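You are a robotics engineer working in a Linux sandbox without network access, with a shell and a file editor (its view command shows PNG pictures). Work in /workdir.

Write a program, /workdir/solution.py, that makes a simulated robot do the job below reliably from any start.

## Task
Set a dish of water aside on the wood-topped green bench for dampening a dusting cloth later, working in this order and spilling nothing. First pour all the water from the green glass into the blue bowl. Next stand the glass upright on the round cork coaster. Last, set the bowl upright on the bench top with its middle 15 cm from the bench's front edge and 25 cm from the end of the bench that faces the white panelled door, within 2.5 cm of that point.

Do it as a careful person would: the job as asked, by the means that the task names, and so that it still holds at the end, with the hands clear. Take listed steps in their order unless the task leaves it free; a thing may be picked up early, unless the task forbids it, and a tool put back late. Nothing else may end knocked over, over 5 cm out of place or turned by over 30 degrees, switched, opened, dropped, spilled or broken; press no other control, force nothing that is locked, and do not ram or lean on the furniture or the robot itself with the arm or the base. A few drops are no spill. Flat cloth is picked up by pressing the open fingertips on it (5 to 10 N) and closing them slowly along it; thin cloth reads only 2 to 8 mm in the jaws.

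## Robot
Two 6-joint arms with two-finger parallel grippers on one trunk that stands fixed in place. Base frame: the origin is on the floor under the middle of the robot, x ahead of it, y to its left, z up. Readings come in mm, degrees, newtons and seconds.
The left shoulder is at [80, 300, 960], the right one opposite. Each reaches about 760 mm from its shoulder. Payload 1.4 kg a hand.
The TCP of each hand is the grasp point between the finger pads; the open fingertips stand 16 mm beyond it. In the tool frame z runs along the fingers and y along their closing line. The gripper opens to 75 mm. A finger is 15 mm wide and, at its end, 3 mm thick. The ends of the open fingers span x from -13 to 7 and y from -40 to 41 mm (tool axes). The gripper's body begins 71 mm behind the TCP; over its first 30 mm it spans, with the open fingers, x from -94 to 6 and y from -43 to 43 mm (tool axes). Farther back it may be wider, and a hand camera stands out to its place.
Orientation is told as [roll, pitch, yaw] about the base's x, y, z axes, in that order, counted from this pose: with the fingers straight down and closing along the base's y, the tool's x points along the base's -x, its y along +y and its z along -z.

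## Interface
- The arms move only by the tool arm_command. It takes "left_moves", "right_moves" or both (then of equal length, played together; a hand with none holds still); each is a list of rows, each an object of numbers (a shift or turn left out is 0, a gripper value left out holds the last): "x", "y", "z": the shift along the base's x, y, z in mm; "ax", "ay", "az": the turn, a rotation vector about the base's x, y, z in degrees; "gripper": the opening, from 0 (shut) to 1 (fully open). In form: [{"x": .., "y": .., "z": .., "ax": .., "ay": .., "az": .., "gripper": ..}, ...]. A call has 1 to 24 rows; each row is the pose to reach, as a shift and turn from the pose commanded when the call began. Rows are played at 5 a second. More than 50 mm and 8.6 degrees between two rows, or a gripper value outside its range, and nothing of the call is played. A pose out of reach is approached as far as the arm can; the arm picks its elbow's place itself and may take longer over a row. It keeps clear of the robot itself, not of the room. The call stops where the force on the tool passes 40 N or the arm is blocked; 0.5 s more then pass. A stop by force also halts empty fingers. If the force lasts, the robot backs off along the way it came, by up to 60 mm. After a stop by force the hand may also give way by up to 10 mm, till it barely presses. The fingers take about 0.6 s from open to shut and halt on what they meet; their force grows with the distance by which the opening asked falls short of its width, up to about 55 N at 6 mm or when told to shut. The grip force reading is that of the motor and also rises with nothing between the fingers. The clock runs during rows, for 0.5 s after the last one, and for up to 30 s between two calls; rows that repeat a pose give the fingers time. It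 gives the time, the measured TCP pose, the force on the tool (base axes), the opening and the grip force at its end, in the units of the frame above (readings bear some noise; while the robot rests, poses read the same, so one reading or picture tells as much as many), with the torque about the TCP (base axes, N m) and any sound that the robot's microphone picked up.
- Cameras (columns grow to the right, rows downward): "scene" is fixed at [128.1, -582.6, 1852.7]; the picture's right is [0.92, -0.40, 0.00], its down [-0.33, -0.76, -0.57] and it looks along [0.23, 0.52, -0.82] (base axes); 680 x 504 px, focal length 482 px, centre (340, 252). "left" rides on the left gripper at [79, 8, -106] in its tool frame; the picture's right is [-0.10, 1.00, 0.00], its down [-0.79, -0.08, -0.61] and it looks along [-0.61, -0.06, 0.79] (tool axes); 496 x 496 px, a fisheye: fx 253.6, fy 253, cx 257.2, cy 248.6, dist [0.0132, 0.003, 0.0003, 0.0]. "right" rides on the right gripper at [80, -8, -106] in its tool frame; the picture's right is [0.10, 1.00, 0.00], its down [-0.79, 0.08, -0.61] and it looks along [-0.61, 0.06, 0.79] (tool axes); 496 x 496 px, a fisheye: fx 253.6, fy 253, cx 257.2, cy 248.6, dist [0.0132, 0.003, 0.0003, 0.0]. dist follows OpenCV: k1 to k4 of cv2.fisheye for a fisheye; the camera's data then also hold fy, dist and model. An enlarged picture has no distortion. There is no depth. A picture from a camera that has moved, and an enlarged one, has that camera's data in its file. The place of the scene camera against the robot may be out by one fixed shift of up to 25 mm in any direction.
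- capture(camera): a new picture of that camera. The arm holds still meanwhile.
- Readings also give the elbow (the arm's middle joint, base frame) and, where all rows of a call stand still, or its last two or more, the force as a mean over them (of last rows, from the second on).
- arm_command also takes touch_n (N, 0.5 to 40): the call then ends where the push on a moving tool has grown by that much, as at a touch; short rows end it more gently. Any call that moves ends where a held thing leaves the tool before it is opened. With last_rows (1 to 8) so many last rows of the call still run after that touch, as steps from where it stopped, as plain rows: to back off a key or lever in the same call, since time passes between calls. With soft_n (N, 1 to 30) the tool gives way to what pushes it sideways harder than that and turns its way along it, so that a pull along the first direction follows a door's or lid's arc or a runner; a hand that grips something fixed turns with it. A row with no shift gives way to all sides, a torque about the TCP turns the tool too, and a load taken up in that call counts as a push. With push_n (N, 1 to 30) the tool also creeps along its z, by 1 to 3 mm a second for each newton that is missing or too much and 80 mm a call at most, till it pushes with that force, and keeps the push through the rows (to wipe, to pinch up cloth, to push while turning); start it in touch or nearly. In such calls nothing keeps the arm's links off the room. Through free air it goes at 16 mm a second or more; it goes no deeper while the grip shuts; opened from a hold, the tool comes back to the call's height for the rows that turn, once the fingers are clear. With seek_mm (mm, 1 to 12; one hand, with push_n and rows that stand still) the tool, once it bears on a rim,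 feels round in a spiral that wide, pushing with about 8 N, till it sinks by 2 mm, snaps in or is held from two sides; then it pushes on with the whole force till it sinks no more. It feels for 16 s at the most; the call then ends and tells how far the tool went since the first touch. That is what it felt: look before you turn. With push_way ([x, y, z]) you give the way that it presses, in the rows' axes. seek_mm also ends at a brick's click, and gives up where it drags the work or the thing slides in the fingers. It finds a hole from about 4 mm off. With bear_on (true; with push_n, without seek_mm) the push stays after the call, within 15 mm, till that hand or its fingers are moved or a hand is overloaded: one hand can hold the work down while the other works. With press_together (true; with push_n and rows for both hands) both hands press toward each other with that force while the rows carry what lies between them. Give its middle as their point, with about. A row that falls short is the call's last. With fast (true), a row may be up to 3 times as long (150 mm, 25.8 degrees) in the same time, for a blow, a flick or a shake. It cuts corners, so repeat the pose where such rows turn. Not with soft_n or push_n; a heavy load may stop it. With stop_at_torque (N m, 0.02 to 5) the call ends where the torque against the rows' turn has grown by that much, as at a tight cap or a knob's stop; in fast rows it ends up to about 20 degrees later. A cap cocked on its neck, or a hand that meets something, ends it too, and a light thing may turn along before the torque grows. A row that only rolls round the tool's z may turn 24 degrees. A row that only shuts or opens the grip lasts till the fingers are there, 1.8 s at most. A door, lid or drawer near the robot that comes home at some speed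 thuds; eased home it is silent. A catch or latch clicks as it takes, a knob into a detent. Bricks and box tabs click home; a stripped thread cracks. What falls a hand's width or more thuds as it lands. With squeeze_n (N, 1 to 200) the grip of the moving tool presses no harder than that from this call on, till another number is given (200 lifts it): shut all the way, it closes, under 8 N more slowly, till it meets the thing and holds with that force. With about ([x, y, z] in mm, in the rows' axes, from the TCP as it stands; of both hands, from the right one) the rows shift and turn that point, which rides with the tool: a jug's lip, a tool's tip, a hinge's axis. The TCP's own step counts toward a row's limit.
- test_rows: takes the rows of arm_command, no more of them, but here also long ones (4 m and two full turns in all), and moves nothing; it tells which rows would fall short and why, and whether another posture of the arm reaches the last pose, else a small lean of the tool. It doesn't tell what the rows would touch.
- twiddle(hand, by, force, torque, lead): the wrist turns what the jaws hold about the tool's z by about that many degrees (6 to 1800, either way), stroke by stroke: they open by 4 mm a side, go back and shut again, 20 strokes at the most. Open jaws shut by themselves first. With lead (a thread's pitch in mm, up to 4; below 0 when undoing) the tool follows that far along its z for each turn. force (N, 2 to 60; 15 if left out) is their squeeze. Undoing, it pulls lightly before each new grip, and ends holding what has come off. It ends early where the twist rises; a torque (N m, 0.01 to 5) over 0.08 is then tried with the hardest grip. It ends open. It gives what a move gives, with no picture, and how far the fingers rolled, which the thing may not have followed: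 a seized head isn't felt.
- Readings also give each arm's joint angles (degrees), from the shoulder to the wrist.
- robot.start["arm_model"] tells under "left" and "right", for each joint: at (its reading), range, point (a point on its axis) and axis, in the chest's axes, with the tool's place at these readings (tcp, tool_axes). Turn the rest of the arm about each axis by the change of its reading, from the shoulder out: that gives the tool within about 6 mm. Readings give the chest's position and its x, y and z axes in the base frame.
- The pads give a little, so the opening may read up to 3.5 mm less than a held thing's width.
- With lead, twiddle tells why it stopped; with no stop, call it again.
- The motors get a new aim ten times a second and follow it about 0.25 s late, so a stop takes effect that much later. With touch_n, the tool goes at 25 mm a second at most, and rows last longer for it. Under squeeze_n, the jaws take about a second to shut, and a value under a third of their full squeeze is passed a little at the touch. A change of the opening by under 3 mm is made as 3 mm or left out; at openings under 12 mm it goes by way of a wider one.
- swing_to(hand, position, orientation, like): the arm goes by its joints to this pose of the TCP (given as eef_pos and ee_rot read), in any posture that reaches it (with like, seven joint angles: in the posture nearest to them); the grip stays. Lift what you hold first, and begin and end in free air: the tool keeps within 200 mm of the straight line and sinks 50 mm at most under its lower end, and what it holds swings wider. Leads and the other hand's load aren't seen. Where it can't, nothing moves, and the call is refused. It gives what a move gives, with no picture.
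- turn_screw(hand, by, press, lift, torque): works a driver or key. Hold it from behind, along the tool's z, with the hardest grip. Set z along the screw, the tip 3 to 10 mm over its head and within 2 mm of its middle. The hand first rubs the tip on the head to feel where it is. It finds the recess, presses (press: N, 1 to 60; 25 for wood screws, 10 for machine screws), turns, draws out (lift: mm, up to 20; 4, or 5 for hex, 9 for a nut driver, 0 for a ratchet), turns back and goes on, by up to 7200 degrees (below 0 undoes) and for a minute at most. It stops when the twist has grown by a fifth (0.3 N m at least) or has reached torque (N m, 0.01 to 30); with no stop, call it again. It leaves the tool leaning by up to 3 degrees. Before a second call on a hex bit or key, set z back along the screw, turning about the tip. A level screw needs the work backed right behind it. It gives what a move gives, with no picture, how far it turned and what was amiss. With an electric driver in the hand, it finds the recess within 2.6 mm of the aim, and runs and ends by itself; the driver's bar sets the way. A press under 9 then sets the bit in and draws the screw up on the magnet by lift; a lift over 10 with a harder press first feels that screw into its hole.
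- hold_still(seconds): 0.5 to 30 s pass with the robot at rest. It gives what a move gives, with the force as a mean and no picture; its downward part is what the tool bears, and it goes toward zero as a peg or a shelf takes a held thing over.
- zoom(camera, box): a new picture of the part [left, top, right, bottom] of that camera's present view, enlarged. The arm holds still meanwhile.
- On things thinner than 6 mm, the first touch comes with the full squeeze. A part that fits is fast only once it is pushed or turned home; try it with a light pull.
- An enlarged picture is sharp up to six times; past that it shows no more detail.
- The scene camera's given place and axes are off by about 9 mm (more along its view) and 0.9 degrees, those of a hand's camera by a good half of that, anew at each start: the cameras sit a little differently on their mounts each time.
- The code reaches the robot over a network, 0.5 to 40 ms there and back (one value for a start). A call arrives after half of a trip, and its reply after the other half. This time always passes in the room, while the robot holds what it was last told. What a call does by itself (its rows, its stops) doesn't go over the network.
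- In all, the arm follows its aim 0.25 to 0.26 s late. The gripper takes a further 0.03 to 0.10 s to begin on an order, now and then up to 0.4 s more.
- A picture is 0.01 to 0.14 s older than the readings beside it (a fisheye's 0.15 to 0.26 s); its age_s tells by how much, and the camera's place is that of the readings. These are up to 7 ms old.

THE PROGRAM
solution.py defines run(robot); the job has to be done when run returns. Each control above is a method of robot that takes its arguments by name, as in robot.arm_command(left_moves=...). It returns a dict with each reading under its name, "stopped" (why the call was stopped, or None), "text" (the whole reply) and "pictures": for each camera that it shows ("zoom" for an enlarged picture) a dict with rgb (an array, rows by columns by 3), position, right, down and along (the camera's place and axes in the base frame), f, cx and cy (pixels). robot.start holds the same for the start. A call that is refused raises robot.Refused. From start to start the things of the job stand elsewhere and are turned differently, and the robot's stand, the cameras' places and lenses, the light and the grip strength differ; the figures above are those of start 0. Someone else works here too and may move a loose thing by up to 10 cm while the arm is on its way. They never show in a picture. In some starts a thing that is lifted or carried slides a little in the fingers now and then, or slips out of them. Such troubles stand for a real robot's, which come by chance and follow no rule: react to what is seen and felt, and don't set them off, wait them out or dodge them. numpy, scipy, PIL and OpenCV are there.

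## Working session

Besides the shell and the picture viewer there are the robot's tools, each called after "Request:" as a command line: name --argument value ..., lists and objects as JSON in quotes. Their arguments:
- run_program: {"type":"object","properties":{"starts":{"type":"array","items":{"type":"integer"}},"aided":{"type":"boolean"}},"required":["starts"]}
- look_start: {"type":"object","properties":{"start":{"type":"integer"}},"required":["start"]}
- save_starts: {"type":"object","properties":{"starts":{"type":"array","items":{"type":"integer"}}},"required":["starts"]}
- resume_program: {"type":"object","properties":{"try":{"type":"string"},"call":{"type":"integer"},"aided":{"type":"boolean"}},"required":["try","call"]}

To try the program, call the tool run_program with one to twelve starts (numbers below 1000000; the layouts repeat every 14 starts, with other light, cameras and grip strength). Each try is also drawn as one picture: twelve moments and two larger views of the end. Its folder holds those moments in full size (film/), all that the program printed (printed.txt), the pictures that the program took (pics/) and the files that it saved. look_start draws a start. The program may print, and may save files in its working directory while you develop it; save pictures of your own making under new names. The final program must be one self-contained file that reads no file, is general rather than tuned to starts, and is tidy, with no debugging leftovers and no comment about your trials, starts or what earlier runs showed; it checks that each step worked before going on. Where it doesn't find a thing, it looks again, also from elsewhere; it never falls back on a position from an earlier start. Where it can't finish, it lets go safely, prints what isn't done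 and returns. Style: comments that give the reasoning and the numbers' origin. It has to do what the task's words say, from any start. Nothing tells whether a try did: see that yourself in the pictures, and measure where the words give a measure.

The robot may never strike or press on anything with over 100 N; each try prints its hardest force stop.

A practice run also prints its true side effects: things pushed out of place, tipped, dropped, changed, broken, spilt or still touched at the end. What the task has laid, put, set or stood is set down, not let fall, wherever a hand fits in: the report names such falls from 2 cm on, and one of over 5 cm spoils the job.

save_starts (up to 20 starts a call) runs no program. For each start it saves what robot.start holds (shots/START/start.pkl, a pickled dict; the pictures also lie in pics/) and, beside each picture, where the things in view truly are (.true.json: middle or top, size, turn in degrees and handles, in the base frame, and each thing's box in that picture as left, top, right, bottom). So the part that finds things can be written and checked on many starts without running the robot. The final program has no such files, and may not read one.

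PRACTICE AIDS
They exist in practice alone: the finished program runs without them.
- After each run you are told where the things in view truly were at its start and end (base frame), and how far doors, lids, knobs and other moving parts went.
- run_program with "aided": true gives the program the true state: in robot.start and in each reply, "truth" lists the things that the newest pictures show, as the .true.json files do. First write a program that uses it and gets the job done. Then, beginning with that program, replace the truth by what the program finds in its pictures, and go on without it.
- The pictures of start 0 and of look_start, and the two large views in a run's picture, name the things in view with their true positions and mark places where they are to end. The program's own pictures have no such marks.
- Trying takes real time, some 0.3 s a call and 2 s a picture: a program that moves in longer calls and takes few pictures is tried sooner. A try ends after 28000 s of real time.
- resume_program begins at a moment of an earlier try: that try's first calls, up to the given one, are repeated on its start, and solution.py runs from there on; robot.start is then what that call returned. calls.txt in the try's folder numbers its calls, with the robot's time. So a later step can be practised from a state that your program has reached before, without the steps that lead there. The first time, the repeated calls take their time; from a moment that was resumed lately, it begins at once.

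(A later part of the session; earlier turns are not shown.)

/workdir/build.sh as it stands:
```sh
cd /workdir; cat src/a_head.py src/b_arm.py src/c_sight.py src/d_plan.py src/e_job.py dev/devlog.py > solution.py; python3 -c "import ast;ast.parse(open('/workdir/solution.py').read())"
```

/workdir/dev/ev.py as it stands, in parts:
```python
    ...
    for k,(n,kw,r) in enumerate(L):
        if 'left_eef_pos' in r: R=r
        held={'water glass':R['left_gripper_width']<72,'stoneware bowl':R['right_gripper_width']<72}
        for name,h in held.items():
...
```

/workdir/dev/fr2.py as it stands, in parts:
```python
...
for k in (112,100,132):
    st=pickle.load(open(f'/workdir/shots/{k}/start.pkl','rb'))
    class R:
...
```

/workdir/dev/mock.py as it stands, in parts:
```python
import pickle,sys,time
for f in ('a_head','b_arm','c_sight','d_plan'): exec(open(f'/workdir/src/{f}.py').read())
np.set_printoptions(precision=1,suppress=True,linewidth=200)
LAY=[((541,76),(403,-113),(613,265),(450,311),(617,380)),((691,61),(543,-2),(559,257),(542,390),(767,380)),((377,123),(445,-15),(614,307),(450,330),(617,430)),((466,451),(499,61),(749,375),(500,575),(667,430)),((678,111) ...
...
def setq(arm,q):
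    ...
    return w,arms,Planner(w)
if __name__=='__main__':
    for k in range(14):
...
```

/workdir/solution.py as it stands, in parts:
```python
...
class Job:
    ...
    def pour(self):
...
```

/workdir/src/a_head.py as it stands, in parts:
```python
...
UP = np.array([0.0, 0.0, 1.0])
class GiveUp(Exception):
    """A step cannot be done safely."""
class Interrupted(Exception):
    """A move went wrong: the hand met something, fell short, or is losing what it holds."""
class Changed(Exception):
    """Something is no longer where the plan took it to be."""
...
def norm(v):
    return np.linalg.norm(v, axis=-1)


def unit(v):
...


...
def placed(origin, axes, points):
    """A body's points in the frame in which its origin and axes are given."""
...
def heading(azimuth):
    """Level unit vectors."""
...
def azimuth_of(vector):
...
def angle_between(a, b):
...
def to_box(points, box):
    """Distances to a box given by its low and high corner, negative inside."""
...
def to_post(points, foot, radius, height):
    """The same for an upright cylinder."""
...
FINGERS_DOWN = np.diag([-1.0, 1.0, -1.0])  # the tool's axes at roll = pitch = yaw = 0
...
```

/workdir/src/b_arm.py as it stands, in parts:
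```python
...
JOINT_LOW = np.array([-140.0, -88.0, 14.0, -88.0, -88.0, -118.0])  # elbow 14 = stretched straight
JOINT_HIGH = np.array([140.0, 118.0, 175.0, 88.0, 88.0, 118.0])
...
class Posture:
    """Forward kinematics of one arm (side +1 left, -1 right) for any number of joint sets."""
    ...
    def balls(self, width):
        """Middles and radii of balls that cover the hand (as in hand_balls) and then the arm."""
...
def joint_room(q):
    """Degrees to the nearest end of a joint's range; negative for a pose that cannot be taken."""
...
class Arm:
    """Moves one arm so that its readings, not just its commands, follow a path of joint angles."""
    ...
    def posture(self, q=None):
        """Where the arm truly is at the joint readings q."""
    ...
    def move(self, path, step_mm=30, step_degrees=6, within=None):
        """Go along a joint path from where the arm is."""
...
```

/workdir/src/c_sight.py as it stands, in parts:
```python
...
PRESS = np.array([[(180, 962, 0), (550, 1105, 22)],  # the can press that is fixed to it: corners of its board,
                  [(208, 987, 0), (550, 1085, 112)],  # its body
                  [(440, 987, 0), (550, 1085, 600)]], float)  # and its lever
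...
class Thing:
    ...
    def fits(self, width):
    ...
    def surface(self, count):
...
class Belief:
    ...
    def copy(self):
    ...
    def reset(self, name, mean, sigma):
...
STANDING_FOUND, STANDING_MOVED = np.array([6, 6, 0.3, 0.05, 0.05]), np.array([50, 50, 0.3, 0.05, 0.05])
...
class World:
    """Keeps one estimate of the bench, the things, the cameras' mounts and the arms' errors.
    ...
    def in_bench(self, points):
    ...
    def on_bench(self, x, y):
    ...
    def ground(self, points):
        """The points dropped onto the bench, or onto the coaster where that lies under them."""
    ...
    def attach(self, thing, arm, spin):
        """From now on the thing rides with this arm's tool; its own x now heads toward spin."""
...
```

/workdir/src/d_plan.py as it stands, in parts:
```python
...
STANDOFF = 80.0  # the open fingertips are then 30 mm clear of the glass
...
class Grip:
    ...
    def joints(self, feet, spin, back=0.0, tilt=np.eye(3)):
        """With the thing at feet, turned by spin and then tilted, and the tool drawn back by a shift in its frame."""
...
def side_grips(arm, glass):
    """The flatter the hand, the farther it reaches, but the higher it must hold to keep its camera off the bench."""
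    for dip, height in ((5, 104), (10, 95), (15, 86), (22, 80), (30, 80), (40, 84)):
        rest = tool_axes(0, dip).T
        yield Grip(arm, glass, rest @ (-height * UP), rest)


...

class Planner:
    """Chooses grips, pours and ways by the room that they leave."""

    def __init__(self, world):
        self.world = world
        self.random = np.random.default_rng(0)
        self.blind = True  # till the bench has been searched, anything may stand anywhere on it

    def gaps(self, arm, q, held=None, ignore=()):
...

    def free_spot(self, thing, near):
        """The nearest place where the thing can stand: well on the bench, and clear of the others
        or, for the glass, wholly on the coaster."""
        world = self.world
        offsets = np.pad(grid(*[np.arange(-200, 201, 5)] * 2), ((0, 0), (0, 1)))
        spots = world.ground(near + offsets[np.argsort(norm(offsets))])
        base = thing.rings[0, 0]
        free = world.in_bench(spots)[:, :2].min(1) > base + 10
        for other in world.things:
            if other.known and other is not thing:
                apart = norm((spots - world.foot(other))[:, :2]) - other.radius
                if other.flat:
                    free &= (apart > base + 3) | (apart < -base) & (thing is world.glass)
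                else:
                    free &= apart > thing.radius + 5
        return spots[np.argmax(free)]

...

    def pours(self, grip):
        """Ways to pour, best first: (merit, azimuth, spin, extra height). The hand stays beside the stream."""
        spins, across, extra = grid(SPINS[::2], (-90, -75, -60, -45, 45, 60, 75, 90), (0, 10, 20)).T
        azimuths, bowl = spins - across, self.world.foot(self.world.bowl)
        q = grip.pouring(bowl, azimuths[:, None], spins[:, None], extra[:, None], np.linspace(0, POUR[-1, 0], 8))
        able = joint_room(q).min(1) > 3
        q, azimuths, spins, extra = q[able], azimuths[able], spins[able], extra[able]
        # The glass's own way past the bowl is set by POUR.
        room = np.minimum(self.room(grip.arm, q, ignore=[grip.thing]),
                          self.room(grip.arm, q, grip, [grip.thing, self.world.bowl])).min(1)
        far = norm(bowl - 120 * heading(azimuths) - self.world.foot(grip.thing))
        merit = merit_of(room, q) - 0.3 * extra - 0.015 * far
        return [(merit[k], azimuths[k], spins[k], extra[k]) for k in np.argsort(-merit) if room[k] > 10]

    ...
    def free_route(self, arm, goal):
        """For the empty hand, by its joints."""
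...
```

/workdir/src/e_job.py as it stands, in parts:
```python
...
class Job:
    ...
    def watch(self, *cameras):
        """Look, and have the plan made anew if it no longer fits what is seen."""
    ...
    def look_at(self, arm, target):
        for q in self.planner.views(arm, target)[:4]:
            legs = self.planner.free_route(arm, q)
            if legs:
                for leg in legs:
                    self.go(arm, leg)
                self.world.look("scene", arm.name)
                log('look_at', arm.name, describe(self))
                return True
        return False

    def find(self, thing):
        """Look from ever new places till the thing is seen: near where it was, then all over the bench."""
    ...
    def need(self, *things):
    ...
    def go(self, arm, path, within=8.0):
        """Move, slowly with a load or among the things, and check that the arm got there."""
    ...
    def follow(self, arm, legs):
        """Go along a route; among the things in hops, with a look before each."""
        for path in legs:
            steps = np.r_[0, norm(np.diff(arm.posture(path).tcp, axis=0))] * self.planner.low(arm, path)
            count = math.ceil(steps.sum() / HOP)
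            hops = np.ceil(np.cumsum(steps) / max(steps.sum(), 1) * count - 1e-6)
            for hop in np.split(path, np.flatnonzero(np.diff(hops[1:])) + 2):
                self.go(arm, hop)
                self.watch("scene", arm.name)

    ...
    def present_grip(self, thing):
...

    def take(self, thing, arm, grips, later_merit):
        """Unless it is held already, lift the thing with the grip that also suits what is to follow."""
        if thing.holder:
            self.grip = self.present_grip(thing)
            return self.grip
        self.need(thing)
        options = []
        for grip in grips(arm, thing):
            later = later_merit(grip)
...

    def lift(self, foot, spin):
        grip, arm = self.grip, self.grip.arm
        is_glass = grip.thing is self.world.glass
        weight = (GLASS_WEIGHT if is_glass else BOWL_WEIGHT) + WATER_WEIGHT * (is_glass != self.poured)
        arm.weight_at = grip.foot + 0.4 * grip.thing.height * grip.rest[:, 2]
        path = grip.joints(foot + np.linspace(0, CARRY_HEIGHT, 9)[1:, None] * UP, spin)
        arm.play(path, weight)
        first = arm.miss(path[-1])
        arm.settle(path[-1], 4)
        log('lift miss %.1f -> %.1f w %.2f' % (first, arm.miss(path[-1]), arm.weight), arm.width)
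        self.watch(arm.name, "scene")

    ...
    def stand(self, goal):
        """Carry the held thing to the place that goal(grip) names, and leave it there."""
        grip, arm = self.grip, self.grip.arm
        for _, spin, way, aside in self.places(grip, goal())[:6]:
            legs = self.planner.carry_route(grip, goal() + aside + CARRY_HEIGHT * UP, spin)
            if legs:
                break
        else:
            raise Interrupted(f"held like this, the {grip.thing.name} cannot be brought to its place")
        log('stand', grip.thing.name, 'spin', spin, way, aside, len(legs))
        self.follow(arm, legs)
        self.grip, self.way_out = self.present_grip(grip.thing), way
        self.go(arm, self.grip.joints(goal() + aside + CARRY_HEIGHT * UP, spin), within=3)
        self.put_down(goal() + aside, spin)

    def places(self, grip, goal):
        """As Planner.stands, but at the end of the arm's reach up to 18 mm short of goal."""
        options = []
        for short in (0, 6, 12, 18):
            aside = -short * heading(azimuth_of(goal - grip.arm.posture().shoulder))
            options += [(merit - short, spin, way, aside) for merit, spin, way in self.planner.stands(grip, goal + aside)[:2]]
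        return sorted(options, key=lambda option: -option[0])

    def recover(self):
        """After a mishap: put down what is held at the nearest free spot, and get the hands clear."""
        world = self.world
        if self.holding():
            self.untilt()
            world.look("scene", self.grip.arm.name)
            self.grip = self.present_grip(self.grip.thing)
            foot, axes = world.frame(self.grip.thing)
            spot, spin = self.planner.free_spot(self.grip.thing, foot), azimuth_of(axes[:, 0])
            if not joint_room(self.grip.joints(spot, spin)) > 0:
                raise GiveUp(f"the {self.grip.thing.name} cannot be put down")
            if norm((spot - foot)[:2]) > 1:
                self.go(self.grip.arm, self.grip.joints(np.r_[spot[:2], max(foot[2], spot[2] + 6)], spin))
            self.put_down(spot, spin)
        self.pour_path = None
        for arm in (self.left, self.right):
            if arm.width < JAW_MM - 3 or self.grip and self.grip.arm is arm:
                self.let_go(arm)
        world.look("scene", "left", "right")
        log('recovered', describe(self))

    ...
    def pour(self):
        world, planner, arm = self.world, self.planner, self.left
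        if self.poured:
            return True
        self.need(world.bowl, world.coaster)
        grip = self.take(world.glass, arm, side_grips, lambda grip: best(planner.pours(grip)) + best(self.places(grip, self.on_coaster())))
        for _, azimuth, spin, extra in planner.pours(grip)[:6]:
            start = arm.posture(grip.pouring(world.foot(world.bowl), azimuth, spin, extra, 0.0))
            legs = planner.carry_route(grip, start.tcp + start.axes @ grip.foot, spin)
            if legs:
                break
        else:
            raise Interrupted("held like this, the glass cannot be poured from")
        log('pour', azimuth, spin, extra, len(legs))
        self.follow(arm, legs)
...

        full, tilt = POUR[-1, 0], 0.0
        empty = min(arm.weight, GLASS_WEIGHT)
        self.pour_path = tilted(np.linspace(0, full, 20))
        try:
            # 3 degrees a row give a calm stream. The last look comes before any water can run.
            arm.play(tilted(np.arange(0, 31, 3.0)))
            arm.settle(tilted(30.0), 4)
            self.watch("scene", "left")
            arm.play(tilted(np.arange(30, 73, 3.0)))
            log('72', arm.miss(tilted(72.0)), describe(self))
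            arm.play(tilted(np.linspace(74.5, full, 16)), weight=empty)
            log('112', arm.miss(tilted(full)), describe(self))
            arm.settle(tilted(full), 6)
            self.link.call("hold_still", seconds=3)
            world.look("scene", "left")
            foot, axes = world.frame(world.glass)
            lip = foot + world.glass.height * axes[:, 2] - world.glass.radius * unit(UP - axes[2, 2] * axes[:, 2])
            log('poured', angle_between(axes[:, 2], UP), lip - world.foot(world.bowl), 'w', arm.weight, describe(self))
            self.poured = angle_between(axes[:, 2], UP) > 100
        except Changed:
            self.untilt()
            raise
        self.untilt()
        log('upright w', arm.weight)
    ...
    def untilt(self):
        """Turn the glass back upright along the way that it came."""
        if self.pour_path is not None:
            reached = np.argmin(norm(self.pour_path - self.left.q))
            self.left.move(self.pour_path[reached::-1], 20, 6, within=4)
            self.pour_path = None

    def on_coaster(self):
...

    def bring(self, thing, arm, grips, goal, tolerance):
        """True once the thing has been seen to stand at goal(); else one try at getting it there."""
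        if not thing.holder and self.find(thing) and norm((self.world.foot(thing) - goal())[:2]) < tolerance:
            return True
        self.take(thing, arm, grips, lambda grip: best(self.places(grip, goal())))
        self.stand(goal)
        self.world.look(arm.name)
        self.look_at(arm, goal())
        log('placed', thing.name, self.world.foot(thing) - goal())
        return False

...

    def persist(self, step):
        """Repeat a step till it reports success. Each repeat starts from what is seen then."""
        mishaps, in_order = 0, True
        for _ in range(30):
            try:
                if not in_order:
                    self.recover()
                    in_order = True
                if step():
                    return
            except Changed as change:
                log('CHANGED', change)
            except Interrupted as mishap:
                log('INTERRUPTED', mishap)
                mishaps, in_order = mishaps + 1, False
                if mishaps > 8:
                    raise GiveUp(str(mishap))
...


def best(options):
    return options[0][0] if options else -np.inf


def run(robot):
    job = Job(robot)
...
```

```bash
cd /workdir/dev; export OMP_NUM_THREADS=1; cat > sim.py <<'EOF'
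"""kinematic mock of the whole job with a thing moved at a random moment: sim.py first last [thing]"""
import pickle,sys,time,os,traceback
for f in ('a_head','b_arm','c_sight','d_plan','e_job'): exec(open(f'/workdir/src/{f}.py').read())
from mock import LAY,setq
from multiprocessing import Pool
np.set_printoptions(precision=0,suppress=True,linewidth=200)
V=os.environ.get('V'); S={}
def log(*a):
    if V: print(*a)
    if a[0] in ('CHANGED','INTERRUPTED'): S['ev'].append(str(a[1])[:40])
def describe(job): return ''
class Refused(Exception): pass
def refresh(arm):
    P=Posture(arm.side,arm.q); r=arm.link.readings
    r[arm.name+'_eef_pos']=P.tcp; r[arm.name+'_ee_rot']=Rotation.from_matrix(P.axes@FINGERS_DOWN).as_euler('xyz',degrees=True)
def truth(t):
    if t.name in S['held']:
        arm,f,R=S['held'][t.name]; P=arm.posture(); return P.tcp+P.axes@f,P.axes@R
    return S['pos'][t.name],np.eye(3)
def maybe_move(arm):
    w=S['w']; t=getattr(w,S['which'])
    if S['moved'] is not None or t.name in S['held']: return
    d=norm(arm.posture().tcp-S['pos'][t.name]-60*UP)
    if S['when']=='near' and not(150<d<S['dist'] and not S['job'].planner.blind): return
    if t is w.coaster and norm(S['pos']['glass']-S['pos']['coaster'])<50: return
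    rng=S['rng']
    for _ in range(50):
        p=S['pos'][t.name]+heading(rng.uniform(0,360))*rng.uniform(50,100); b=w.in_bench(p)
        if b[0]<t.radius+10 or to_box(b,PRESS[0])<t.radius+10: continue
        if min(norm(p[:2]-a.posture().shoulder[:2]) for a in w.arms.values())>max(S['reach'],min(norm(S['pos'][t.name][:2]-a.posture().shoulder[:2]) for a in w.arms.values())): continue
        if any(norm((p-truth(o)[0])[:2])<t.radius+o.radius+15 for o in w.things if o is not t): continue
        if any((to_post(m,p,t.radius,t.height)-r).min()<40 for m,r in [a.posture().balls(75) for a in w.arms.values()]): continue
        S['moved']=(S['pos'][t.name][:2].copy(),p[:2].copy(),'poured' if S['job'].poured else 'held' if S['held'] else 'early'); S['pos'][t.name]=p; log('MOVE',t.name,p); return
def play(self,rows,weight=None):
    if weight is not None: self.weight=weight
    w=S['w']
    for q in np.asarray(rows,float):
        assert np.all(np.isfinite(q)),'nan row'
        setq(self,np.clip(q,JOINT_LOW-2,JOINT_HIGH+2)); refresh(self); maybe_move(self)
        m,r=self.posture().balls(75)
        for t in w.things:
            if t.name in S['held']: continue
            foot=S['pos'][t.name]; g=to_post(m,foot,t.radius,t.height)-r
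            gripping=(t is w.glass and self.side>0 or t is w.bowl and self.side<0) and norm(w.foot(t)-foot)<10
            if not gripping and g.min()<0: S['hit'].add(self.name+'>'+t.name)
            for n in S['held']:
                h=getattr(w,n); sk=placed(*truth(h),h.surface(12))
                if to_post(sk,foot,t.radius,t.height).min()<-1 and not t.flat: S['hit'].add(n+'>'+t.name)
        if 'glass' in S['held']:
            f,R=truth(w.glass); tilt=angle_between(R[:,2],UP)
            if tilt>40:
                lip=f+131*R[:,2]-34*unit(UP-R[2,2]*R[:,2])
                if norm((lip-S['pos']['bowl'])[:2])>50 and S['water']: S['hit'].add('spill')
                if tilt>100: S['water']=False
Arm.play=play
def grip(self,width):
    w=S['w']; t=w.glass if self.side>0 else w.bowl; P=self.posture()
    if width>0:
        if t.name in S['held']: S['pos'][t.name]=w.ground(truth(t)[0]); del S['held'][t.name]
    elif norm(w.foot(t)-S['pos'][t.name])<8:
        S['held'][t.name]=(self,(S['pos'][t.name]-P.tcp)@P.axes,P.axes.T); width=65 if self.side>0 else 5
    self.link.readings[self.name+'_gripper_width']=width
Arm.grip=grip
def look(w,*cams):
    S['looks']+=1
    for t in w.things:
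        t.missed=False; t.seen=S['rng'].random()<0.9
        if t.seen and not t.holder:
            t.known=True; w.belief.reset(t.name,np.r_[S['pos'][t.name],0,0],STANDING_FOUND)
World.look=look
def one(seed):
    rng=np.random.default_rng(seed); k=seed%14; L=LAY[k]
    class R:
        start=pickle.load(open(f'/workdir/shots/{k}/start.pkl','rb'))
        def hold_still(s,seconds): return {}
    R.Refused=Refused
    init=Job.__init__
    def new(job,robot):
        init(job,robot); w=job.world; S.update(job=job,w=w)
        w.belief.reset('bench',(L[4][0]-287,L[4][1]-860,0),(1,1,1)); w.front_known=w.end_known=True
        for a in w.arms.values():
            sh=rng.normal(0,(8,4,3)); a.shift=sh; w.belief.mean[w.belief.index[a.name][6:]]=sh
        job.planner.random=rng
    Job.__init__=new
    which=sys.argv[3] if len(sys.argv)>3 else ['glass','bowl','coaster','can'][seed//14%4]
    S.update(rng=rng,pos={n:np.r_[p,900.] for n,p in zip(('glass','bowl','coaster','can'),L)},held={},ev=[],hit=set(),looks=0,water=True,which=which,moved=None,when=rng.choice(['near','near','early']),dist=rng.uniform(200,350),reach=720)
    out=[]; globals()['print']=(lambda *a:out.append(' '.join(map(str,a)))) if not V else __builtins__.print
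    t=time.time()
    try: run(R())
    except Exception: out.append(traceback.format_exc()[-400:])
    del globals()['print']; Job.__init__=init
    ok=out and out[0].startswith('Done') and not S['hit']
    return '%s %d L%d %s %s looks %d %.0fs %s %s %s'%('ok  ' if ok else 'FAIL',seed,k,which,S['moved'],S['looks'],time.time()-t,S['ev'][:4],S['hit'] or '','' if ok else [o.split('; ')[-1] for o in out])
if __name__=='__main__':
    seeds=range(int(sys.argv[1]),int(sys.argv[2]))
    if V: print(one(seeds[0]))
    else:
        for l in Pool(2).imap(one,seeds): print(l.replace('array','').replace('.,',',').replace('.]',']'),flush=True)
EOF
time python3 sim.py 0 168 > ../tmp/sim.txt; grep -c "^ok" ../tmp/sim.txt; grep FAIL ../tmp/sim.txt | cut -c1-330
```

```text
166
FAIL 100 L2 can (([450, 330]), ([517, 328]), 'early') looks 6 2s []  ['the hand cannot get at the glass.']
FAIL 130 L4 bowl (([ 576, -154]), ([ 659, -121]), 'early') looks 6 1s []  ['the hand cannot get at the glass.']
real	8m7.742s
user	15m50.985s
sys	0m6.621s
```

```bash
cd /workdir; cp -r src tmp/src_bak_$(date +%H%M); python3 - <<'EOF'
p='src/d_plan.py'; s=open(p).read()
def rep(a,b):
    global s
    assert s.count(a)==1,(s.count(a),a)
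    s=s.replace(a,b)
rep('''(30, 80), (40, 84)):''','''(30, 80), (40, 84), (55, 95)):''')
rep('''    def free_spot(self, thing, near):
        """The nearest place where the thing can stand: well on the bench, and clear of the others
        or, for the glass, wholly on the coaster."""
''','''    def free_spot(self, thing, near, margin=0.0):
        """The nearest place where the thing can stand: well on the bench, and clear of the others
        or, for the glass, wholly on the coaster."""
''')
rep('''        free = world.in_bench(spots)[:, :2].min(1) > base + 10
''','''        free = world.in_bench(spots)[:, :2].min(1) > base + 10 + margin / 2
''')
rep('''                apart = norm((spots - world.foot(other))[:, :2]) - other.radius
''','''                apart = norm((spots - world.foot(other))[:, :2]) - other.radius - margin * (not other.flat)
''')
rep('''    def pours(self, grip):
        """Ways to pour, best first: (merit, azimuth, spin, extra height). The hand stays beside the stream."""
''','''    def places(self, grip, goal):
        """As stands, with a shift added: at the end of the arm's reach, up to 18 mm short of goal will do."""
        options = []
        for short in (0, 6, 12, 18):
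            aside = -short * heading(azimuth_of(goal - grip.arm.posture().shoulder))
            options += [(merit - short, spin, way, aside) for merit, spin, way in self.stands(grip, goal + aside)[:2]]
        return sorted(options, key=lambda option: -option[0])

    def approach(self, arm, thing, later_merit):
        """The grip that also suits what is to follow, with its spin, its way out and a route; or None."""
        foot, options = self.world.foot(thing), []
        for grip in (side_grips if thing is self.world.glass else rim_grips)(arm, thing):
            stands = self.stands(grip, foot)[:3]
            later = later_merit(grip) if stands else -np.inf
            options += [(merit + later, grip, spin, way) for merit, spin, way in stands if later > -np.inf]
        for _, grip, spin, way in sorted(options, key=lambda option: -option[0])[:8]:
            legs = self.free_route(arm, grip.joints(foot, spin, STANDOFF * way))
            if legs:
                return grip, spin, way, legs
        return None

    def pours(self, grip):
        """Ways to pour, best first: (merit, azimuth, spin, extra height). The hand stays beside the stream."""
        if grip.dip > 50:
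            return []  # the lower finger would lie in it
''')
rep('''class Planner:''','''def best(options):
    return options[0][0] if options else -np.inf


class Planner:''')
open(p,'w').write(s)

p='src/e_job.py'; s=open(p).read()
a=s.index('    def take(self'); b=s.index('    def lift(self')
s=s[:a]+'''    def take(self, thing, goal, later_merit):
        """Unless it is held already, lift the thing: if it can, with the hand that is nearer to goal.

        Gives the grip, or None if there is none that suits what is to follow.
        """
        if self.grip and self.grip.thing is not thing:
            self.recover()
        if not thing.holder:
            self.need(thing)
            arms = sorted((self.left, self.right), key=lambda arm: norm(arm.posture().shoulder - goal))
            for arm, other in (arms, arms[::-1]):
                plan = self.planner.approach(arm, thing, later_merit)
                if not plan:  # the other arm may be in the way, so it turns to its own side
                    self.look_at(other, self.world.ground(other.posture().shoulder + (350, 400 * other.side, 0)))
                    plan = self.planner.approach(arm, thing, later_merit)
                if plan:
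                    self.seize(*plan)
                    break
            else:
                return None
        self.grip = self.present_grip(thing)
        return self.grip

    def seize(self, grip, spin, way, legs):
        arm, thing = grip.arm, grip.thing
        log('take', arm.name, thing.name, 'dip %.0f spin %.0f' % (grip.dip, spin), way, len(legs))
        self.way_out = way
        self.follow(arm, legs)
        # The glass has 5 mm to spare on each side, so the aim is put right twice on the way in.
        for far, near in ((STANDOFF, 35), (35, 0)):
            path = grip.joints(self.world.foot(thing), spin, np.linspace(far, near, 5)[:, None] * way)
            if not joint_room(path).min() > 0:
                raise Changed("the grip is out of reach after all")
            self.go(arm, path[0], within=2)
            self.go(arm, path[1:], within=2)
            self.watch(arm.name)
        arm.grip(0)
        log('shut', arm.width)
        if not thing.fits(arm.width):
            raise Interrupted(f"the fingers have missed the {thing.name}")
        foot = self.world.foot(thing)
        self.world.attach(thing, arm, spin)
        self.grip = self.present_grip(thing)
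        self.lift(foot, spin)

'''+s[b:]
a=s.index('    def places(self'); b=s.index('    def recover(self')
s=s[:a]+'''    def carry(self, thing, goal):
        """Take the thing and stand it at goal(); False if no hand can do both."""
        if not self.take(thing, goal(), lambda grip: best(self.planner.places(grip, goal()))):
            return False
        arm = self.grip.arm
        self.stand(goal)
        self.world.look(arm.name)
        self.look_at(arm, goal())
        log('placed', thing.name, self.world.foot(thing) - goal())
        return True

    def fetch(self, *things):
        """Bring the first of the things that is awkward to reach to where both hands have room at it."""
        middle = self.world.on_bench(120, self.world.in_bench(np.zeros(3))[1])
        for thing in things:
            spot = self.planner.free_spot(thing, middle, margin=90)
            if norm(spot - self.world.foot(thing)) > 40 and self.carry(thing, lambda: spot):
                return
        raise GiveUp(f"no hand can do that with the {things[-1].name} from where it stands")

'''+s[b:]
rep("self.places(grip, goal())[:6]","self.planner.places(grip, goal())[:6]")
rep('''        world, planner, arm = self.world, self.planner, self.left
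''','''        world, planner = self.world, self.planner
''')
rep('''        grip = self.take(world.glass, arm, side_grips, lambda grip: best(planner.pours(grip)) + best(self.places(grip, self.on_coaster())))
''','''
        def later_merit(grip):  # a grip that cannot reach the coaster as well is a last resort
            return best(planner.pours(grip)) + max(best(planner.places(grip, self.on_coaster())), -60)

        grip = self.take(world.glass, self.on_coaster(), later_merit)
        if not grip:
            self.fetch(world.bowl, world.glass)
            return False
        arm = grip.arm
''')
s=s.replace('self.watch("scene", "left")','self.watch("scene", arm.name)').replace('world.look("scene", "left")\n','world.look("scene", arm.name)\n')
rep('''            reached = np.argmin(norm(self.pour_path - self.left.q))
            self.left.move(''','''            reached = np.argmin(norm(self.pour_path - self.grip.arm.q))
            self.grip.arm.move(''')
a=s.index('    def bring(self'); b=s.index('    def persist(self')
s=s[:a]+'''    def bring(self, thing, goal, tolerance):
        """True once the thing has been seen to stand at goal(); else one try at getting it there."""
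        if not thing.holder and self.find(thing) and norm((self.world.foot(thing) - goal())[:2]) < tolerance:
            return True
        if not self.carry(thing, goal):
            self.fetch(thing)
        return False

    def stand_glass(self):
        self.need(self.world.coaster)
        return self.bring(self.world.glass, self.on_coaster, 20)

    def set_bowl(self):
        """The glass is checked before and after, since it has to stay on the coaster."""
        bowl = self.world.bowl
        return (bowl.holder or self.stand_glass()) and self.bring(bowl, self.bowl_goal, 12)

'''+s[b:]
rep('''def best(options):
    return options[0][0] if options else -np.inf


''','')
open(p,'w').write(s)
EOF
cd dev; export OMP_NUM_THREADS=1; python3 - <<'EOF'
s=open('sim.py').read()
s=s.replace("gripping=(t is w.glass and self.side>0 or t is w.bowl and self.side<0) and norm(w.foot(t)-foot)<10","gripping=t in (w.glass,w.bowl) and norm(w.foot(t)-foot)<10 and norm(self.posture().tcp-foot-70*UP)<190")
s=s.replace("w=S['w']; t=w.glass if self.side>0 else w.bowl; P=self.posture()","w=S['w']; P=self.posture(); t=min((w.glass,w.bowl),key=lambda t:norm(truth(t)[0]+70*UP-P.tcp))")
s=s.replace("width=65 if self.side>0 else 5","width=65 if t is w.glass else 5")
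s=s.replace("    if a[0] in ('CHANGED','INTERRUPTED'): S['ev'].append(str(a[1])[:40])","    if a[0] in ('CHANGED','INTERRUPTED'): S['ev'].append(str(a[1])[:40])\n    if a[0]=='take': S['ev'].append(a[1][0]+a[2][0]+a[3][4:6])")
s=s.replace("    rng=np.random.default_rng(seed); k=seed%14; L=LAY[k]\n","""    rng=np.random.default_rng(seed); k=seed%14; L=LAY[k]
    while seed>=10000:
        front,end=L[4][0]-287,rng.choice([-680,-630,-580,-530,-480,-430,-380,-330,-280]); U=rng.uniform
        P=np.array([(U(35,230),U(500,900)),(U(60,170),U(340,560)),(U(70,380),U(630,920)),(120,U(740,1020)) if U()<.7 else (U(45,190),870)])+(front,end)
        D=cdist(P,P)+999*np.eye(4); A=cdist(np.vstack([P[:3],(front+150,end+250)]),[(80,300),(80,-300)])
        if D.min()>130 and A[:3,0].max()<740 and A[[1,3],1].max()<680 and to_box(np.c_[P[:3]-(front,end),[0,0,0]],PRESS[0]).min()>48:
            L=[*map(tuple,P.round()),(front+287,end+860)]; break
""")
s=s.replace("    if S['moved'] is not None or t.name","    if S['moved'] is not None or os.environ.get('STILL') or t.name")
s=s.replace("S['ev'][:4],S['hit'] or '','' if ok else [o.split('; ')[-1] for o in out])","S['ev'][:8],S['hit'] or '','' if ok else [[o.split('; ')[-1] for o in out],np.array(L).tolist()])")
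open('sim.py','w').write(s)
EOF
python3 sim.py 100 101; python3 sim.py 130 131;  time STILL=1 python3 sim.py 10000 10140 > ../tmp/sim.txt; grep -c "^ok" ../tmp/sim.txt; grep FAIL ../tmp/sim.txt | cut -c1-400;  grep "^ok" ../tmp/sim.txt | grep -v "\['lg..', 'rb..'\]" | cut -c1-300
```

```text
ok   100 L2 can (([450, 330]), ([517, 328]), 'early') looks 46 8s ['lg5 ', 'held like this, the glass cannot be brou', 'lg55', 'rb36']  
ok   130 L4 bowl (([ 576, -154]), ([ 659, -121]), 'early') looks 85 27s ['rg5 ', 'held like this, the glass cannot be brou', 'rg40', 'lg5 ', 'rb36']  
139
FAIL 10020 L10 can None looks 37 27s ['lg5 ', 'rb36'] {'right>bowl'} [['Done: the water is in the bowl, the glass on the coaster and the bowl at its place.'], [[605.0, 25.0], [454.0, -272.0], [654.0, 152.0], [500.0, 242.0], [667.0, 230.0]]]
ok   10000 L4 coaster None looks 83 32s ['rg5 ', 'held like this, the glass cannot be brou', 'rg40', 'lg5 ', 'rb36']  
ok   10012 L2 can None looks 42 6s ['rg5 ', 'rb36']  
ok   10028 L4 glass None looks 57 13s ['rg5 ', 'held like this, the glass cannot be brou', 'lg5 ', 'rb36']  
ok   10049 L11 bowl None looks 51 5s ['rg5 ', 'held like this, the glass cannot be brou', 'lg10', 'rb36']  
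ok   10061 L9 coaster None looks 41 5s ['rg5 ', 'rb36']  
ok   10065 L13 coaster None looks 40 8s ['rg5 ', 'rb36']  
ok   10084 L4 glass None looks 82 26s ['rg5 ', 'held like this, the glass cannot be brou', 'rg30', 'lg15', 'rb36']  
ok   10098 L4 bowl None looks 83 28s ['rg5 ', 'held like this, the glass cannot be brou', 'rg40', 'lg5 ', 'rb36']  
ok   10131 L9 can None looks 44 6s ['rg10', 'rb36']  
ok   10134 L12 can None looks 55 7s ['rg5 ', 'held like this, the glass cannot be brou', 'lg15', 'rb36']  
real	7m55.671s
user	15m30.988s
sys	0m5.135s
```

```bash
cd /workdir; cat > dev/force.py <<'EOF'

_run2=run
def run(robot):
    import builtins
    c=[t for t in robot.start['truth'] if t['name']=='stoneware bowl'][0]['centre']
    mode={(474,-108):'A',(446,-119):'A',(678,111):'',(576,-154):'AC',(483,55):'B',(496,111):'B',(403,-113):'C',(445,-15):'D',(448,-25):'D'}.get((round(c[0]),round(c[1])),'')
    print('mode',mode)
    approach=Planner.approach; pour=Job.pour; carry=Job.carry; st={}
    def ap(self,arm,thing,later):
        if 'A' in mode and thing.name=='glass' and arm.side>0 and not st.get('poured'): return None
        if 'B' in mode and thing.name=='bowl' and arm.side<0: return None
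        return approach(self,arm,thing,later)
    def po(self):
        global side_grips
        if 'C' in mode and not st.get('f'): st['f']=1; self.fetch(self.world.bowl); return False
        r=pour(self); st['poured']=self.poured
        if 'D' in mode and r and not st.get('d'):
            st['d']=1; sg=side_grips; side_grips=lambda a,g:list(sg(a,g))[-1:]; raise Interrupted('forced')
        return r
    Planner.approach=ap; Job.pour=po
    _run2(robot)
EOF
sh build.sh; cat dev/force.py >> solution.py
```

```text
(no output)
```

Request:
run_program --starts '[216,217,214,223,220,210,212,215,109]' --aided true

```text
start 216: the program ran to its end; ended at 203 s after 141 calls; force stops 0; side effects: none; picture: runs/024_start216/film.png
truly, at the start (base frame, mm): water glass middle [443.0, 70.0, 965.0], turned 89.0 degrees; stoneware bowl middle [474.0, -108.0, 931.0], turned -42.0 degrees; cork coaster middle [579.0, 219.0, 903.0], turned 41.0 degrees; utility bench top top [617.0, 380.0, 900.0], turned -90.0 degrees; empty can middle [388.0, 390.0, 961.0], turned -110.0 degrees
truly, at the end (base frame, mm): water glass middle [582.0, 221.0, 971.0], turned 92.0 degrees; stoneware bowl middle [478.0, -225.0, 931.0], turned -61.0 degrees; cork coaster middle [579.0, 219.0, 903.0], turned 41.0 degrees; utility bench top top [617.0, 380.0, 900.0], turned -90.0 degrees; empty can middle [388.0, 390.0, 961.0], turned -110.0 degrees
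truly, parts that move: can press ram slides from -1 (shut) to 107 (open) mm: -0 at the start, -0 to -0 on the way, -0 at the end; can press lever turns from 0 (shut) to 80 (open) degrees: -0 at the start, -0 to -0 on the way, -0 at the end; closet door turns from 0 (shut) to 100 (open) degrees: 0 at the start, 0 to 0 on the way, 0 at the end
mode A
76 CHANGED the glass has slid in the fingers
104 placed glass [3.7 1.5 0. ]
141 placed bowl [0.8 1.7 0. ]
Done: the water is in the bowl, the glass on the coaster and the bowl at its place.
cpu 42 pictures 73

start 217: the program ran to its end; ended at 273 s after 199 calls; force stops 0; side effects: none; picture: runs/024_start217/film.png
truly, at the start (base frame, mm): water glass middle [439.0, 242.0, 965.0], turned 105.0 degrees; stoneware bowl middle [446.0, -119.0, 931.0], turned 142.0 degrees; cork coaster middle [611.0, 170.0, 903.0], turned 161.0 degrees; utility bench top top [617.0, 380.0, 900.0], turned -90.0 degrees; empty can middle [450.0, 444.0, 961.0], turned -110.0 degrees
truly, at the end (base frame, mm): water glass middle [613.0, 169.0, 971.0], turned 86.0 degrees; stoneware bowl middle [479.0, -229.0, 931.0], turned 122.0 degrees; cork coaster middle [611.0, 170.0, 903.0], turned 161.0 degrees; utility bench top top [617.0, 380.0, 900.0], turned -90.0 degrees; empty can middle [450.0, 444.0, 961.0], turned -110.0 degrees
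truly, parts that move: can press ram slides from -1 (shut) to 107 (open) mm: -0 at the start, -0 to -0 on the way, -0 at the end; closet door turns from 0 (shut) to 100 (open) degrees: 0 at the start, 0 to 0 on the way, 0 at the end
mode A
45 CHANGED the can has moved
163 placed glass [ 2.9 -0.5  0. ]
199 placed bowl [1.9 0.5 0. ]
Done: the water is in the bowl, the glass on the coaster and the bowl at its place.
cpu 57 pictures 106

start 214: the program ran to its end; ended at 432 s after 281 calls; force stops 0; side effects: none; picture: runs/024_start214/film.png
truly, at the start (base frame, mm): water glass middle [678.0, 111.0, 965.0], turned 96.0 degrees; stoneware bowl middle [576.0, -154.0, 931.0], turned -163.0 degrees; cork coaster middle [814.0, 300.0, 903.0], turned 35.0 degrees; utility bench top top [767.0, 280.0, 900.0], turned -90.0 degrees; empty can middle [600.0, 340.0, 961.0], turned -110.0 degrees; pecan middle [581.0, 665.0, 913.0], turned -99.0 degrees; utility bench cleaning cupboard door middle [489.0, -280.0, 475.0], turned to 0.0 degrees (shut 0.0, open 100.0); utility bench nut cupboard door middle [489.0, 279.0, 475.0], turned to 0.0 degrees (shut 0.0, open 100.0); pecan middle [618.0, 661.0, 913.0], turned -90.0 degrees; pecan middle [656.0, 663.0, 913.0], turned -95.0 degrees
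truly, at the end (base frame, mm): water glass middle [822.0, 304.0, 971.0], turned 157.0 degrees; stoneware bowl middle [629.0, -329.0, 931.0], turned -180.0 degrees; cork coaster middle [814.0, 300.0, 903.0], turned 35.0 degrees; utility bench top top [767.0, 280.0, 900.0], turned -90.0 degrees; empty can middle [600.0, 340.0, 961.0], turned -110.0 degrees; can press ram middle [874.0, 450.0, 957.0], slid to -0.0 (shut -1.0, open 107.0); can press lever middle [970.0, 450.0, 1246.0], turned to -0.0 degrees (shut 0.0, open 80.0); pecan middle [656.0, 663.0, 913.0], turned -95.0 degrees; pecan middle [618.0, 661.0, 913.0], turned -90.0 degrees; pecan middle [581.0, 665.0, 913.0], turned -99.0 degrees; pecan tray middle [640.0, 720.0, 909.0], turned -90.0 degrees
truly, parts that move: utility bench cleaning cupboard door turns from 0 (shut) to 100 (open) degrees: 0 at the start, 0 to 0 on the way, 0 at the end; utility bench nut cupboard door turns from 0 (shut) to 100 (open) degrees: 0 at the start, 0 to 0 on the way, 0 at the end; can press ram slides from -1 (shut) to 107 (open) mm: -0 at the start, -0 to -0 on the way, -0 at the end; closet door turns from 0 (shut) to 100 (open) degrees: 0 at the start, 0 to 0 on the way, 0 at the end; can press lever turns from 0 (shut) to 80 (open) degrees: -0 at the start, -0 to -0 on the way, -0 at the end
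mode AC
56 placed bowl [1.6 0.8 0. ]
129 INTERRUPTED held like this, the glass cannot be brought to its place
218 placed glass [5.2 3.2 0. ]
281 placed bowl [ 0.8 -0.3  0. ]
Done: the water is in the bowl, the glass on the coaster and the bowl at its place.
cpu 113 pictures 137

start 223: the program ran to its end; ended at 216 s after 155 calls; force stops 0; side effects: none; picture: runs/024_start223/film.png
truly, at the start (base frame, mm): water glass middle [388.0, 299.0, 965.0], turned 165.0 degrees; stoneware bowl middle [483.0, 55.0, 931.0], turned 102.0 degrees; cork coaster middle [630.0, 332.0, 903.0], turned 109.0 degrees; utility bench top top [617.0, 380.0, 900.0], turned -90.0 degrees; empty can middle [450.0, 530.0, 961.0], turned -110.0 degrees; pecan middle [431.0, 765.0, 913.0], turned -99.0 degrees; pecan middle [468.0, 761.0, 913.0], turned -90.0 degrees; pecan middle [506.0, 763.0, 913.0], turned -95.0 degrees; pecan middle [431.0, 822.0, 913.0], turned -92.0 degrees; pecan middle [535.0, 765.0, 913.0], turned -94.0 degrees; pecan middle [473.0, 821.0, 913.0], turned -82.0 degrees
truly, at the end (base frame, mm): water glass middle [638.0, 329.0, 971.0], turned 158.0 degrees; stoneware bowl middle [475.0, -230.0, 931.0], turned 77.0 degrees; cork coaster middle [630.0, 332.0, 903.0], turned 109.0 degrees; utility bench top top [617.0, 380.0, 900.0], turned -90.0 degrees
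truly, parts that move: can press ram slides from -1 (shut) to 107 (open) mm: -0 at the start, -0 to -0 on the way, -0 at the end; can press lever turns from 0 (shut) to 80 (open) degrees: -0 at the start, -0 to -0 on the way, -0 at the end
mode B
84 placed glass [ 8.2 -3.   0. ]
155 placed bowl [-2.6 -1.3  0. ]
Done: the water is in the bowl, the glass on the coaster and the bowl at its place.
cpu 45 pictures 77

start 220: the program ran to its end; ended at 209 s after 147 calls; force stops 0; side effects: none; picture: runs/024_start220/film.png
truly, at the start (base frame, mm): water glass middle [430.0, 264.0, 965.0], turned 75.0 degrees; stoneware bowl middle [496.0, 111.0, 931.0], turned -127.0 degrees; cork coaster middle [726.0, 269.0, 903.0], turned -142.0 degrees; utility bench top top [667.0, 430.0, 900.0], turned -90.0 degrees; empty can middle [500.0, 493.0, 961.0], turned -110.0 degrees; utility bench nut cupboard door middle [389.0, 429.0, 475.0], turned to 0.0 degrees (shut 0.0, open 100.0)
truly, at the end (base frame, mm): water glass middle [725.0, 264.0, 971.0], turned 84.0 degrees; stoneware bowl middle [527.0, -177.0, 931.0], turned -148.0 degrees; cork coaster middle [726.0, 269.0, 903.0], turned -142.0 degrees; utility bench top top [667.0, 430.0, 900.0], turned -90.0 degrees
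truly, parts that move: utility bench nut cupboard door turns from 0 (shut) to 100 (open) degrees: 0 at the start, 0 to 0 on the way, 0 at the end; can press ram slides from -1 (shut) to 107 (open) mm: -0 at the start, -0 to -0 on the way, -0 at the end; can press lever turns from 0 (shut) to 80 (open) degrees: -0 at the start, -0 to -0 on the way, -0 at the end
mode B
85 placed glass [ 0.2 -5.6  0. ]
147 placed bowl [-0.9 -1.3  0. ]
Done: the water is in the bowl, the glass on the coaster and the bowl at its place.
cpu 41 pictures 69

start 210: the program ran to its end; ended at 224 s after 162 calls; force stops 0; side effects: none; picture: runs/024_start210/film.png
truly, at the start (base frame, mm): water glass middle [541.0, 76.0, 965.0], turned -130.0 degrees; stoneware bowl middle [403.0, -113.0, 931.0], turned -110.0 degrees; cork coaster middle [613.0, 265.0, 903.0], turned 46.0 degrees; utility bench top top [617.0, 380.0, 900.0], turned -90.0 degrees; empty can middle [450.0, 311.0, 961.0], turned -110.0 degrees
truly, at the end (base frame, mm): water glass middle [616.0, 265.0, 971.0], turned -74.0 degrees; stoneware bowl middle [476.0, -229.0, 931.0], turned -131.0 degrees; cork coaster middle [613.0, 265.0, 903.0], turned 46.0 degrees; utility bench top top [617.0, 380.0, 900.0], turned -90.0 degrees; empty can middle [450.0, 311.0, 961.0], turned -110.0 degrees; can press ram middle [724.0, 550.0, 957.0], slid to -0.0 (shut -1.0, open 107.0); can press lever middle [820.0, 550.0, 1246.0], turned to -0.0 degrees (shut 0.0, open 80.0)
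truly, parts that move: can press ram slides from -1 (shut) to 107 (open) mm: -0 at the start, -0 to -0 on the way, -0 at the end; can press lever turns from 0 (shut) to 80 (open) degrees: -0 at the start, -0 to -0 on the way, -0 at the end
mode C
55 placed bowl [1.7 2.1 0. ]
122 placed glass [ 3.5 -0.1  0. ]
162 placed bowl [ 0.7 -0.9  0. ]
Done: the water is in the bowl, the glass on the coaster and the bowl at its place.
cpu 46 pictures 78

start 212: the program ran to its end; ended at 262 s after 191 calls; force stops 0; side effects: none; picture: runs/024_start212/film.png
truly, at the start (base frame, mm): water glass middle [377.0, 123.0, 965.0], turned -107.0 degrees; stoneware bowl middle [445.0, -15.0, 931.0], turned 158.0 degrees; cork coaster middle [614.0, 307.0, 903.0], turned 180.0 degrees; utility bench top top [617.0, 430.0, 900.0], turned -90.0 degrees; empty can middle [450.0, 330.0, 961.0], turned -110.0 degrees
truly, at the end (base frame, mm): water glass middle [610.0, 298.0, 971.0], turned -32.0 degrees; stoneware bowl middle [483.0, -181.0, 931.0], turned 147.0 degrees; cork coaster middle [614.0, 307.0, 903.0], turned 180.0 degrees; utility bench top top [617.0, 430.0, 900.0], turned -90.0 degrees; empty can middle [450.0, 330.0, 961.0], turned -110.0 degrees; can press ram middle [724.0, 600.0, 957.0], slid to -0.0 (shut -1.0, open 107.0); can press lever middle [820.0, 600.0, 1246.0], turned to -0.0 degrees (shut 0.0, open 80.0)
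truly, parts that move: can press ram slides from -1 (shut) to 107 (open) mm: -0 at the start, -0 to -0 on the way, -0 at the end; can press lever turns from 0 (shut) to 80 (open) degrees: -0 at the start, -0 to -0 on the way, -0 at the end
mode D
53 INTERRUPTED forced
97 CHANGED the glass has slid in the fingers
97 INTERRUPTED held like this, the glass cannot be brought to its place
158 placed bowl [14.2  2.   0. ]
181 INTERRUPTED the bowl has slid too far in the fingers
Done: the water is in the bowl, the glass on the coaster and the bowl at its place.
cpu 67 pictures 97

start 215: the program ran to its end; ended at 220 s after 162 calls; force stops 0; side effects: none; picture: runs/024_start215/film.png
truly, at the start (base frame, mm): water glass middle [441.0, 124.0, 965.0], turned 122.0 degrees; stoneware bowl middle [448.0, -25.0, 931.0], turned -8.0 degrees; cork coaster middle [596.0, 338.0, 903.0], turned 148.0 degrees; utility bench top top [617.0, 380.0, 900.0], turned -90.0 degrees; empty can middle [377.0, 390.0, 961.0], turned -110.0 degrees
truly, at the end (base frame, mm): water glass middle [594.0, 339.0, 971.0], turned 92.0 degrees; stoneware bowl middle [478.0, -228.0, 931.0], turned -28.0 degrees; cork coaster middle [596.0, 338.0, 903.0], turned 148.0 degrees; utility bench top top [617.0, 380.0, 900.0], turned -90.0 degrees; empty can middle [377.0, 390.0, 961.0], turned -110.0 degrees; can press ram middle [724.0, 550.0, 957.0], slid to -0.0 (shut -1.0, open 107.0); can press lever middle [820.0, 550.0, 1246.0], turned to -0.0 degrees (shut 0.0, open 80.0)
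truly, parts that move: can press ram slides from -1 (shut) to 107 (open) mm: -0 at the start, -0 to -0 on the way, -0 at the end; can press lever turns from 0 (shut) to 80 (open) degrees: -0 at the start, -0 to -0 on the way, -0 at the end
mode D
53 INTERRUPTED forced
115 placed glass [-1.5  0.6  0. ]
162 placed bowl [0.3 0.3 0. ]
Done: the water is in the bowl, the glass on the coaster and the bowl at its place.
cpu 47 pictures 80

start 109: the program crashed; ended at 119 s after 80 calls; force stops 0; side effects: glass is still touched; picture: runs/024_start109/film.png
truly, at the start (base frame, mm): water glass middle [676.0, 105.0, 965.0], turned -14.0 degrees; stoneware bowl middle [540.0, -113.0, 931.0], turned 93.0 degrees; cork coaster middle [808.0, 206.0, 903.0], turned 40.0 degrees; utility bench top top [767.0, 380.0, 900.0], turned -90.0 degrees; empty can middle [600.0, 307.0, 961.0], turned -110.0 degrees; utility bench nut cupboard door middle [489.0, 379.0, 475.0], turned to 0.0 degrees (shut 0.0, open 100.0); utility bench cleaning cupboard door middle [489.0, -180.0, 475.0], turned to 0.0 degrees (shut 0.0, open 100.0)
truly, at the end (base frame, mm): water glass middle [805.0, 203.0, 997.0], turned -1.0 degrees; stoneware bowl middle [540.0, -113.0, 931.0], turned 93.0 degrees; cork coaster middle [808.0, 206.0, 903.0], turned 40.0 degrees; utility bench top top [767.0, 380.0, 900.0], turned -90.0 degrees; empty can middle [600.0, 307.0, 961.0], turned -110.0 degrees; can press ram middle [874.0, 550.0, 957.0], slid to -0.0 (shut -1.0, open 107.0); can press lever middle [970.0, 550.0, 1246.0], turned to -0.0 degrees (shut 0.0, open 80.0)
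truly, parts that move: utility bench nut cupboard door turns from 0 (shut) to 100 (open) degrees: 0 at the start, 0 to 0 on the way, 0 at the end; utility bench cleaning cupboard door turns from 0 (shut) to 100 (open) degrees: 0 at the start, 0 to 0 on the way, 0 at the end; can press ram slides from -1 (shut) to 107 (open) mm: -0 at the start, -0 to -0 on the way, -0 at the end; can press lever turns from 0 (shut) to 80 (open) degrees: -0 at the start, -0 to -0 on the way, -0 at the end
lue encountered in det
  r = _umath_linalg.det(a, signature=signature)
cpu 26 pictures 45
Traceback (most recent call last):
  File "solution.py", line 1674, in run
    _run2(robot)
    ~~~~~^^^^^^^
  File "solution.py", line 1651, in run
    try: _run(L)
         ~~~~^^^
  File "solution.py", line 1607, in run
    job.persist(steps[0][1])
    ~~~~~~~~~~~^^^^^^^^^^^^^
  File "solution.py", line 1587, in persist
    if step():
       ~~~~^^
  File "solution.py", line 1572, in stand_glass
    return self.bring(self.world.glass, self.on_coaster, 20)
           ~~~~~~~~~~^^^^^^^^^^^^^^^^^^^^^^^^^^^^^^^^^^^^^^^
  File "solution.py", line 1566, in bring
    if not self.carry(thing, goal):
           ~~~~~~~~~~^^^^^^^^^^^^^
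  File "solution.py", line 1457, in carry
    self.stand(goal)
    ~~~~~~~~~~^^^^^^
  File "solution.py", line 1449, in stand
    self.go(arm, self.grip.joints(goal() + aside + CARRY_HEIGHT * UP, spin), within=3)
    ~~~~~~~^^^^^^^^^^^^^^^^^^^^^^^^^^^^^^^^^^^^^^^^^^^^^^^^^^^^^^^^^^^^^^^^^^^^^^^^^^^
  File "solution.py", line 1316, in go
    arm.move(path, 13, 4)
    ~~~~~~~~^^^^^^^^^^^^^
  File "solution.py", line 373, in move
    self.play(resample(self.side, path, step_mm, step_degrees))
              ~~~~~~~~^^^^^^^^^^^^^^^^^^^^^^^^^^^^^^^^^^^^^^^^
  File "solution.py", line 220, in resample
    twist = norm(turn_of(pose.axes[1:] @ pose.axes[:-1].transpose(0, 2, 1))) / step_degrees
                 ~~~~~~~^^^^^^^^^^^^^^^^^^^^^^^^^^^^^^^^^^^^^^^^^^^^^^^^^^^
  File "solution.py", line 50, in turn_of
    return np.degrees(Rotation.from_matrix(matrix).as_rotvec())
                      ~~~~~~~~~~~~~~~~~~~~^^^^^^^^
  File "scipy/spatial/transform/_rotation.pyx", line 1159, in scipy.spatial.transform._rotation.Rotation.from_matrix
numpy.linalg.LinAlgError: SVD did not converge
```

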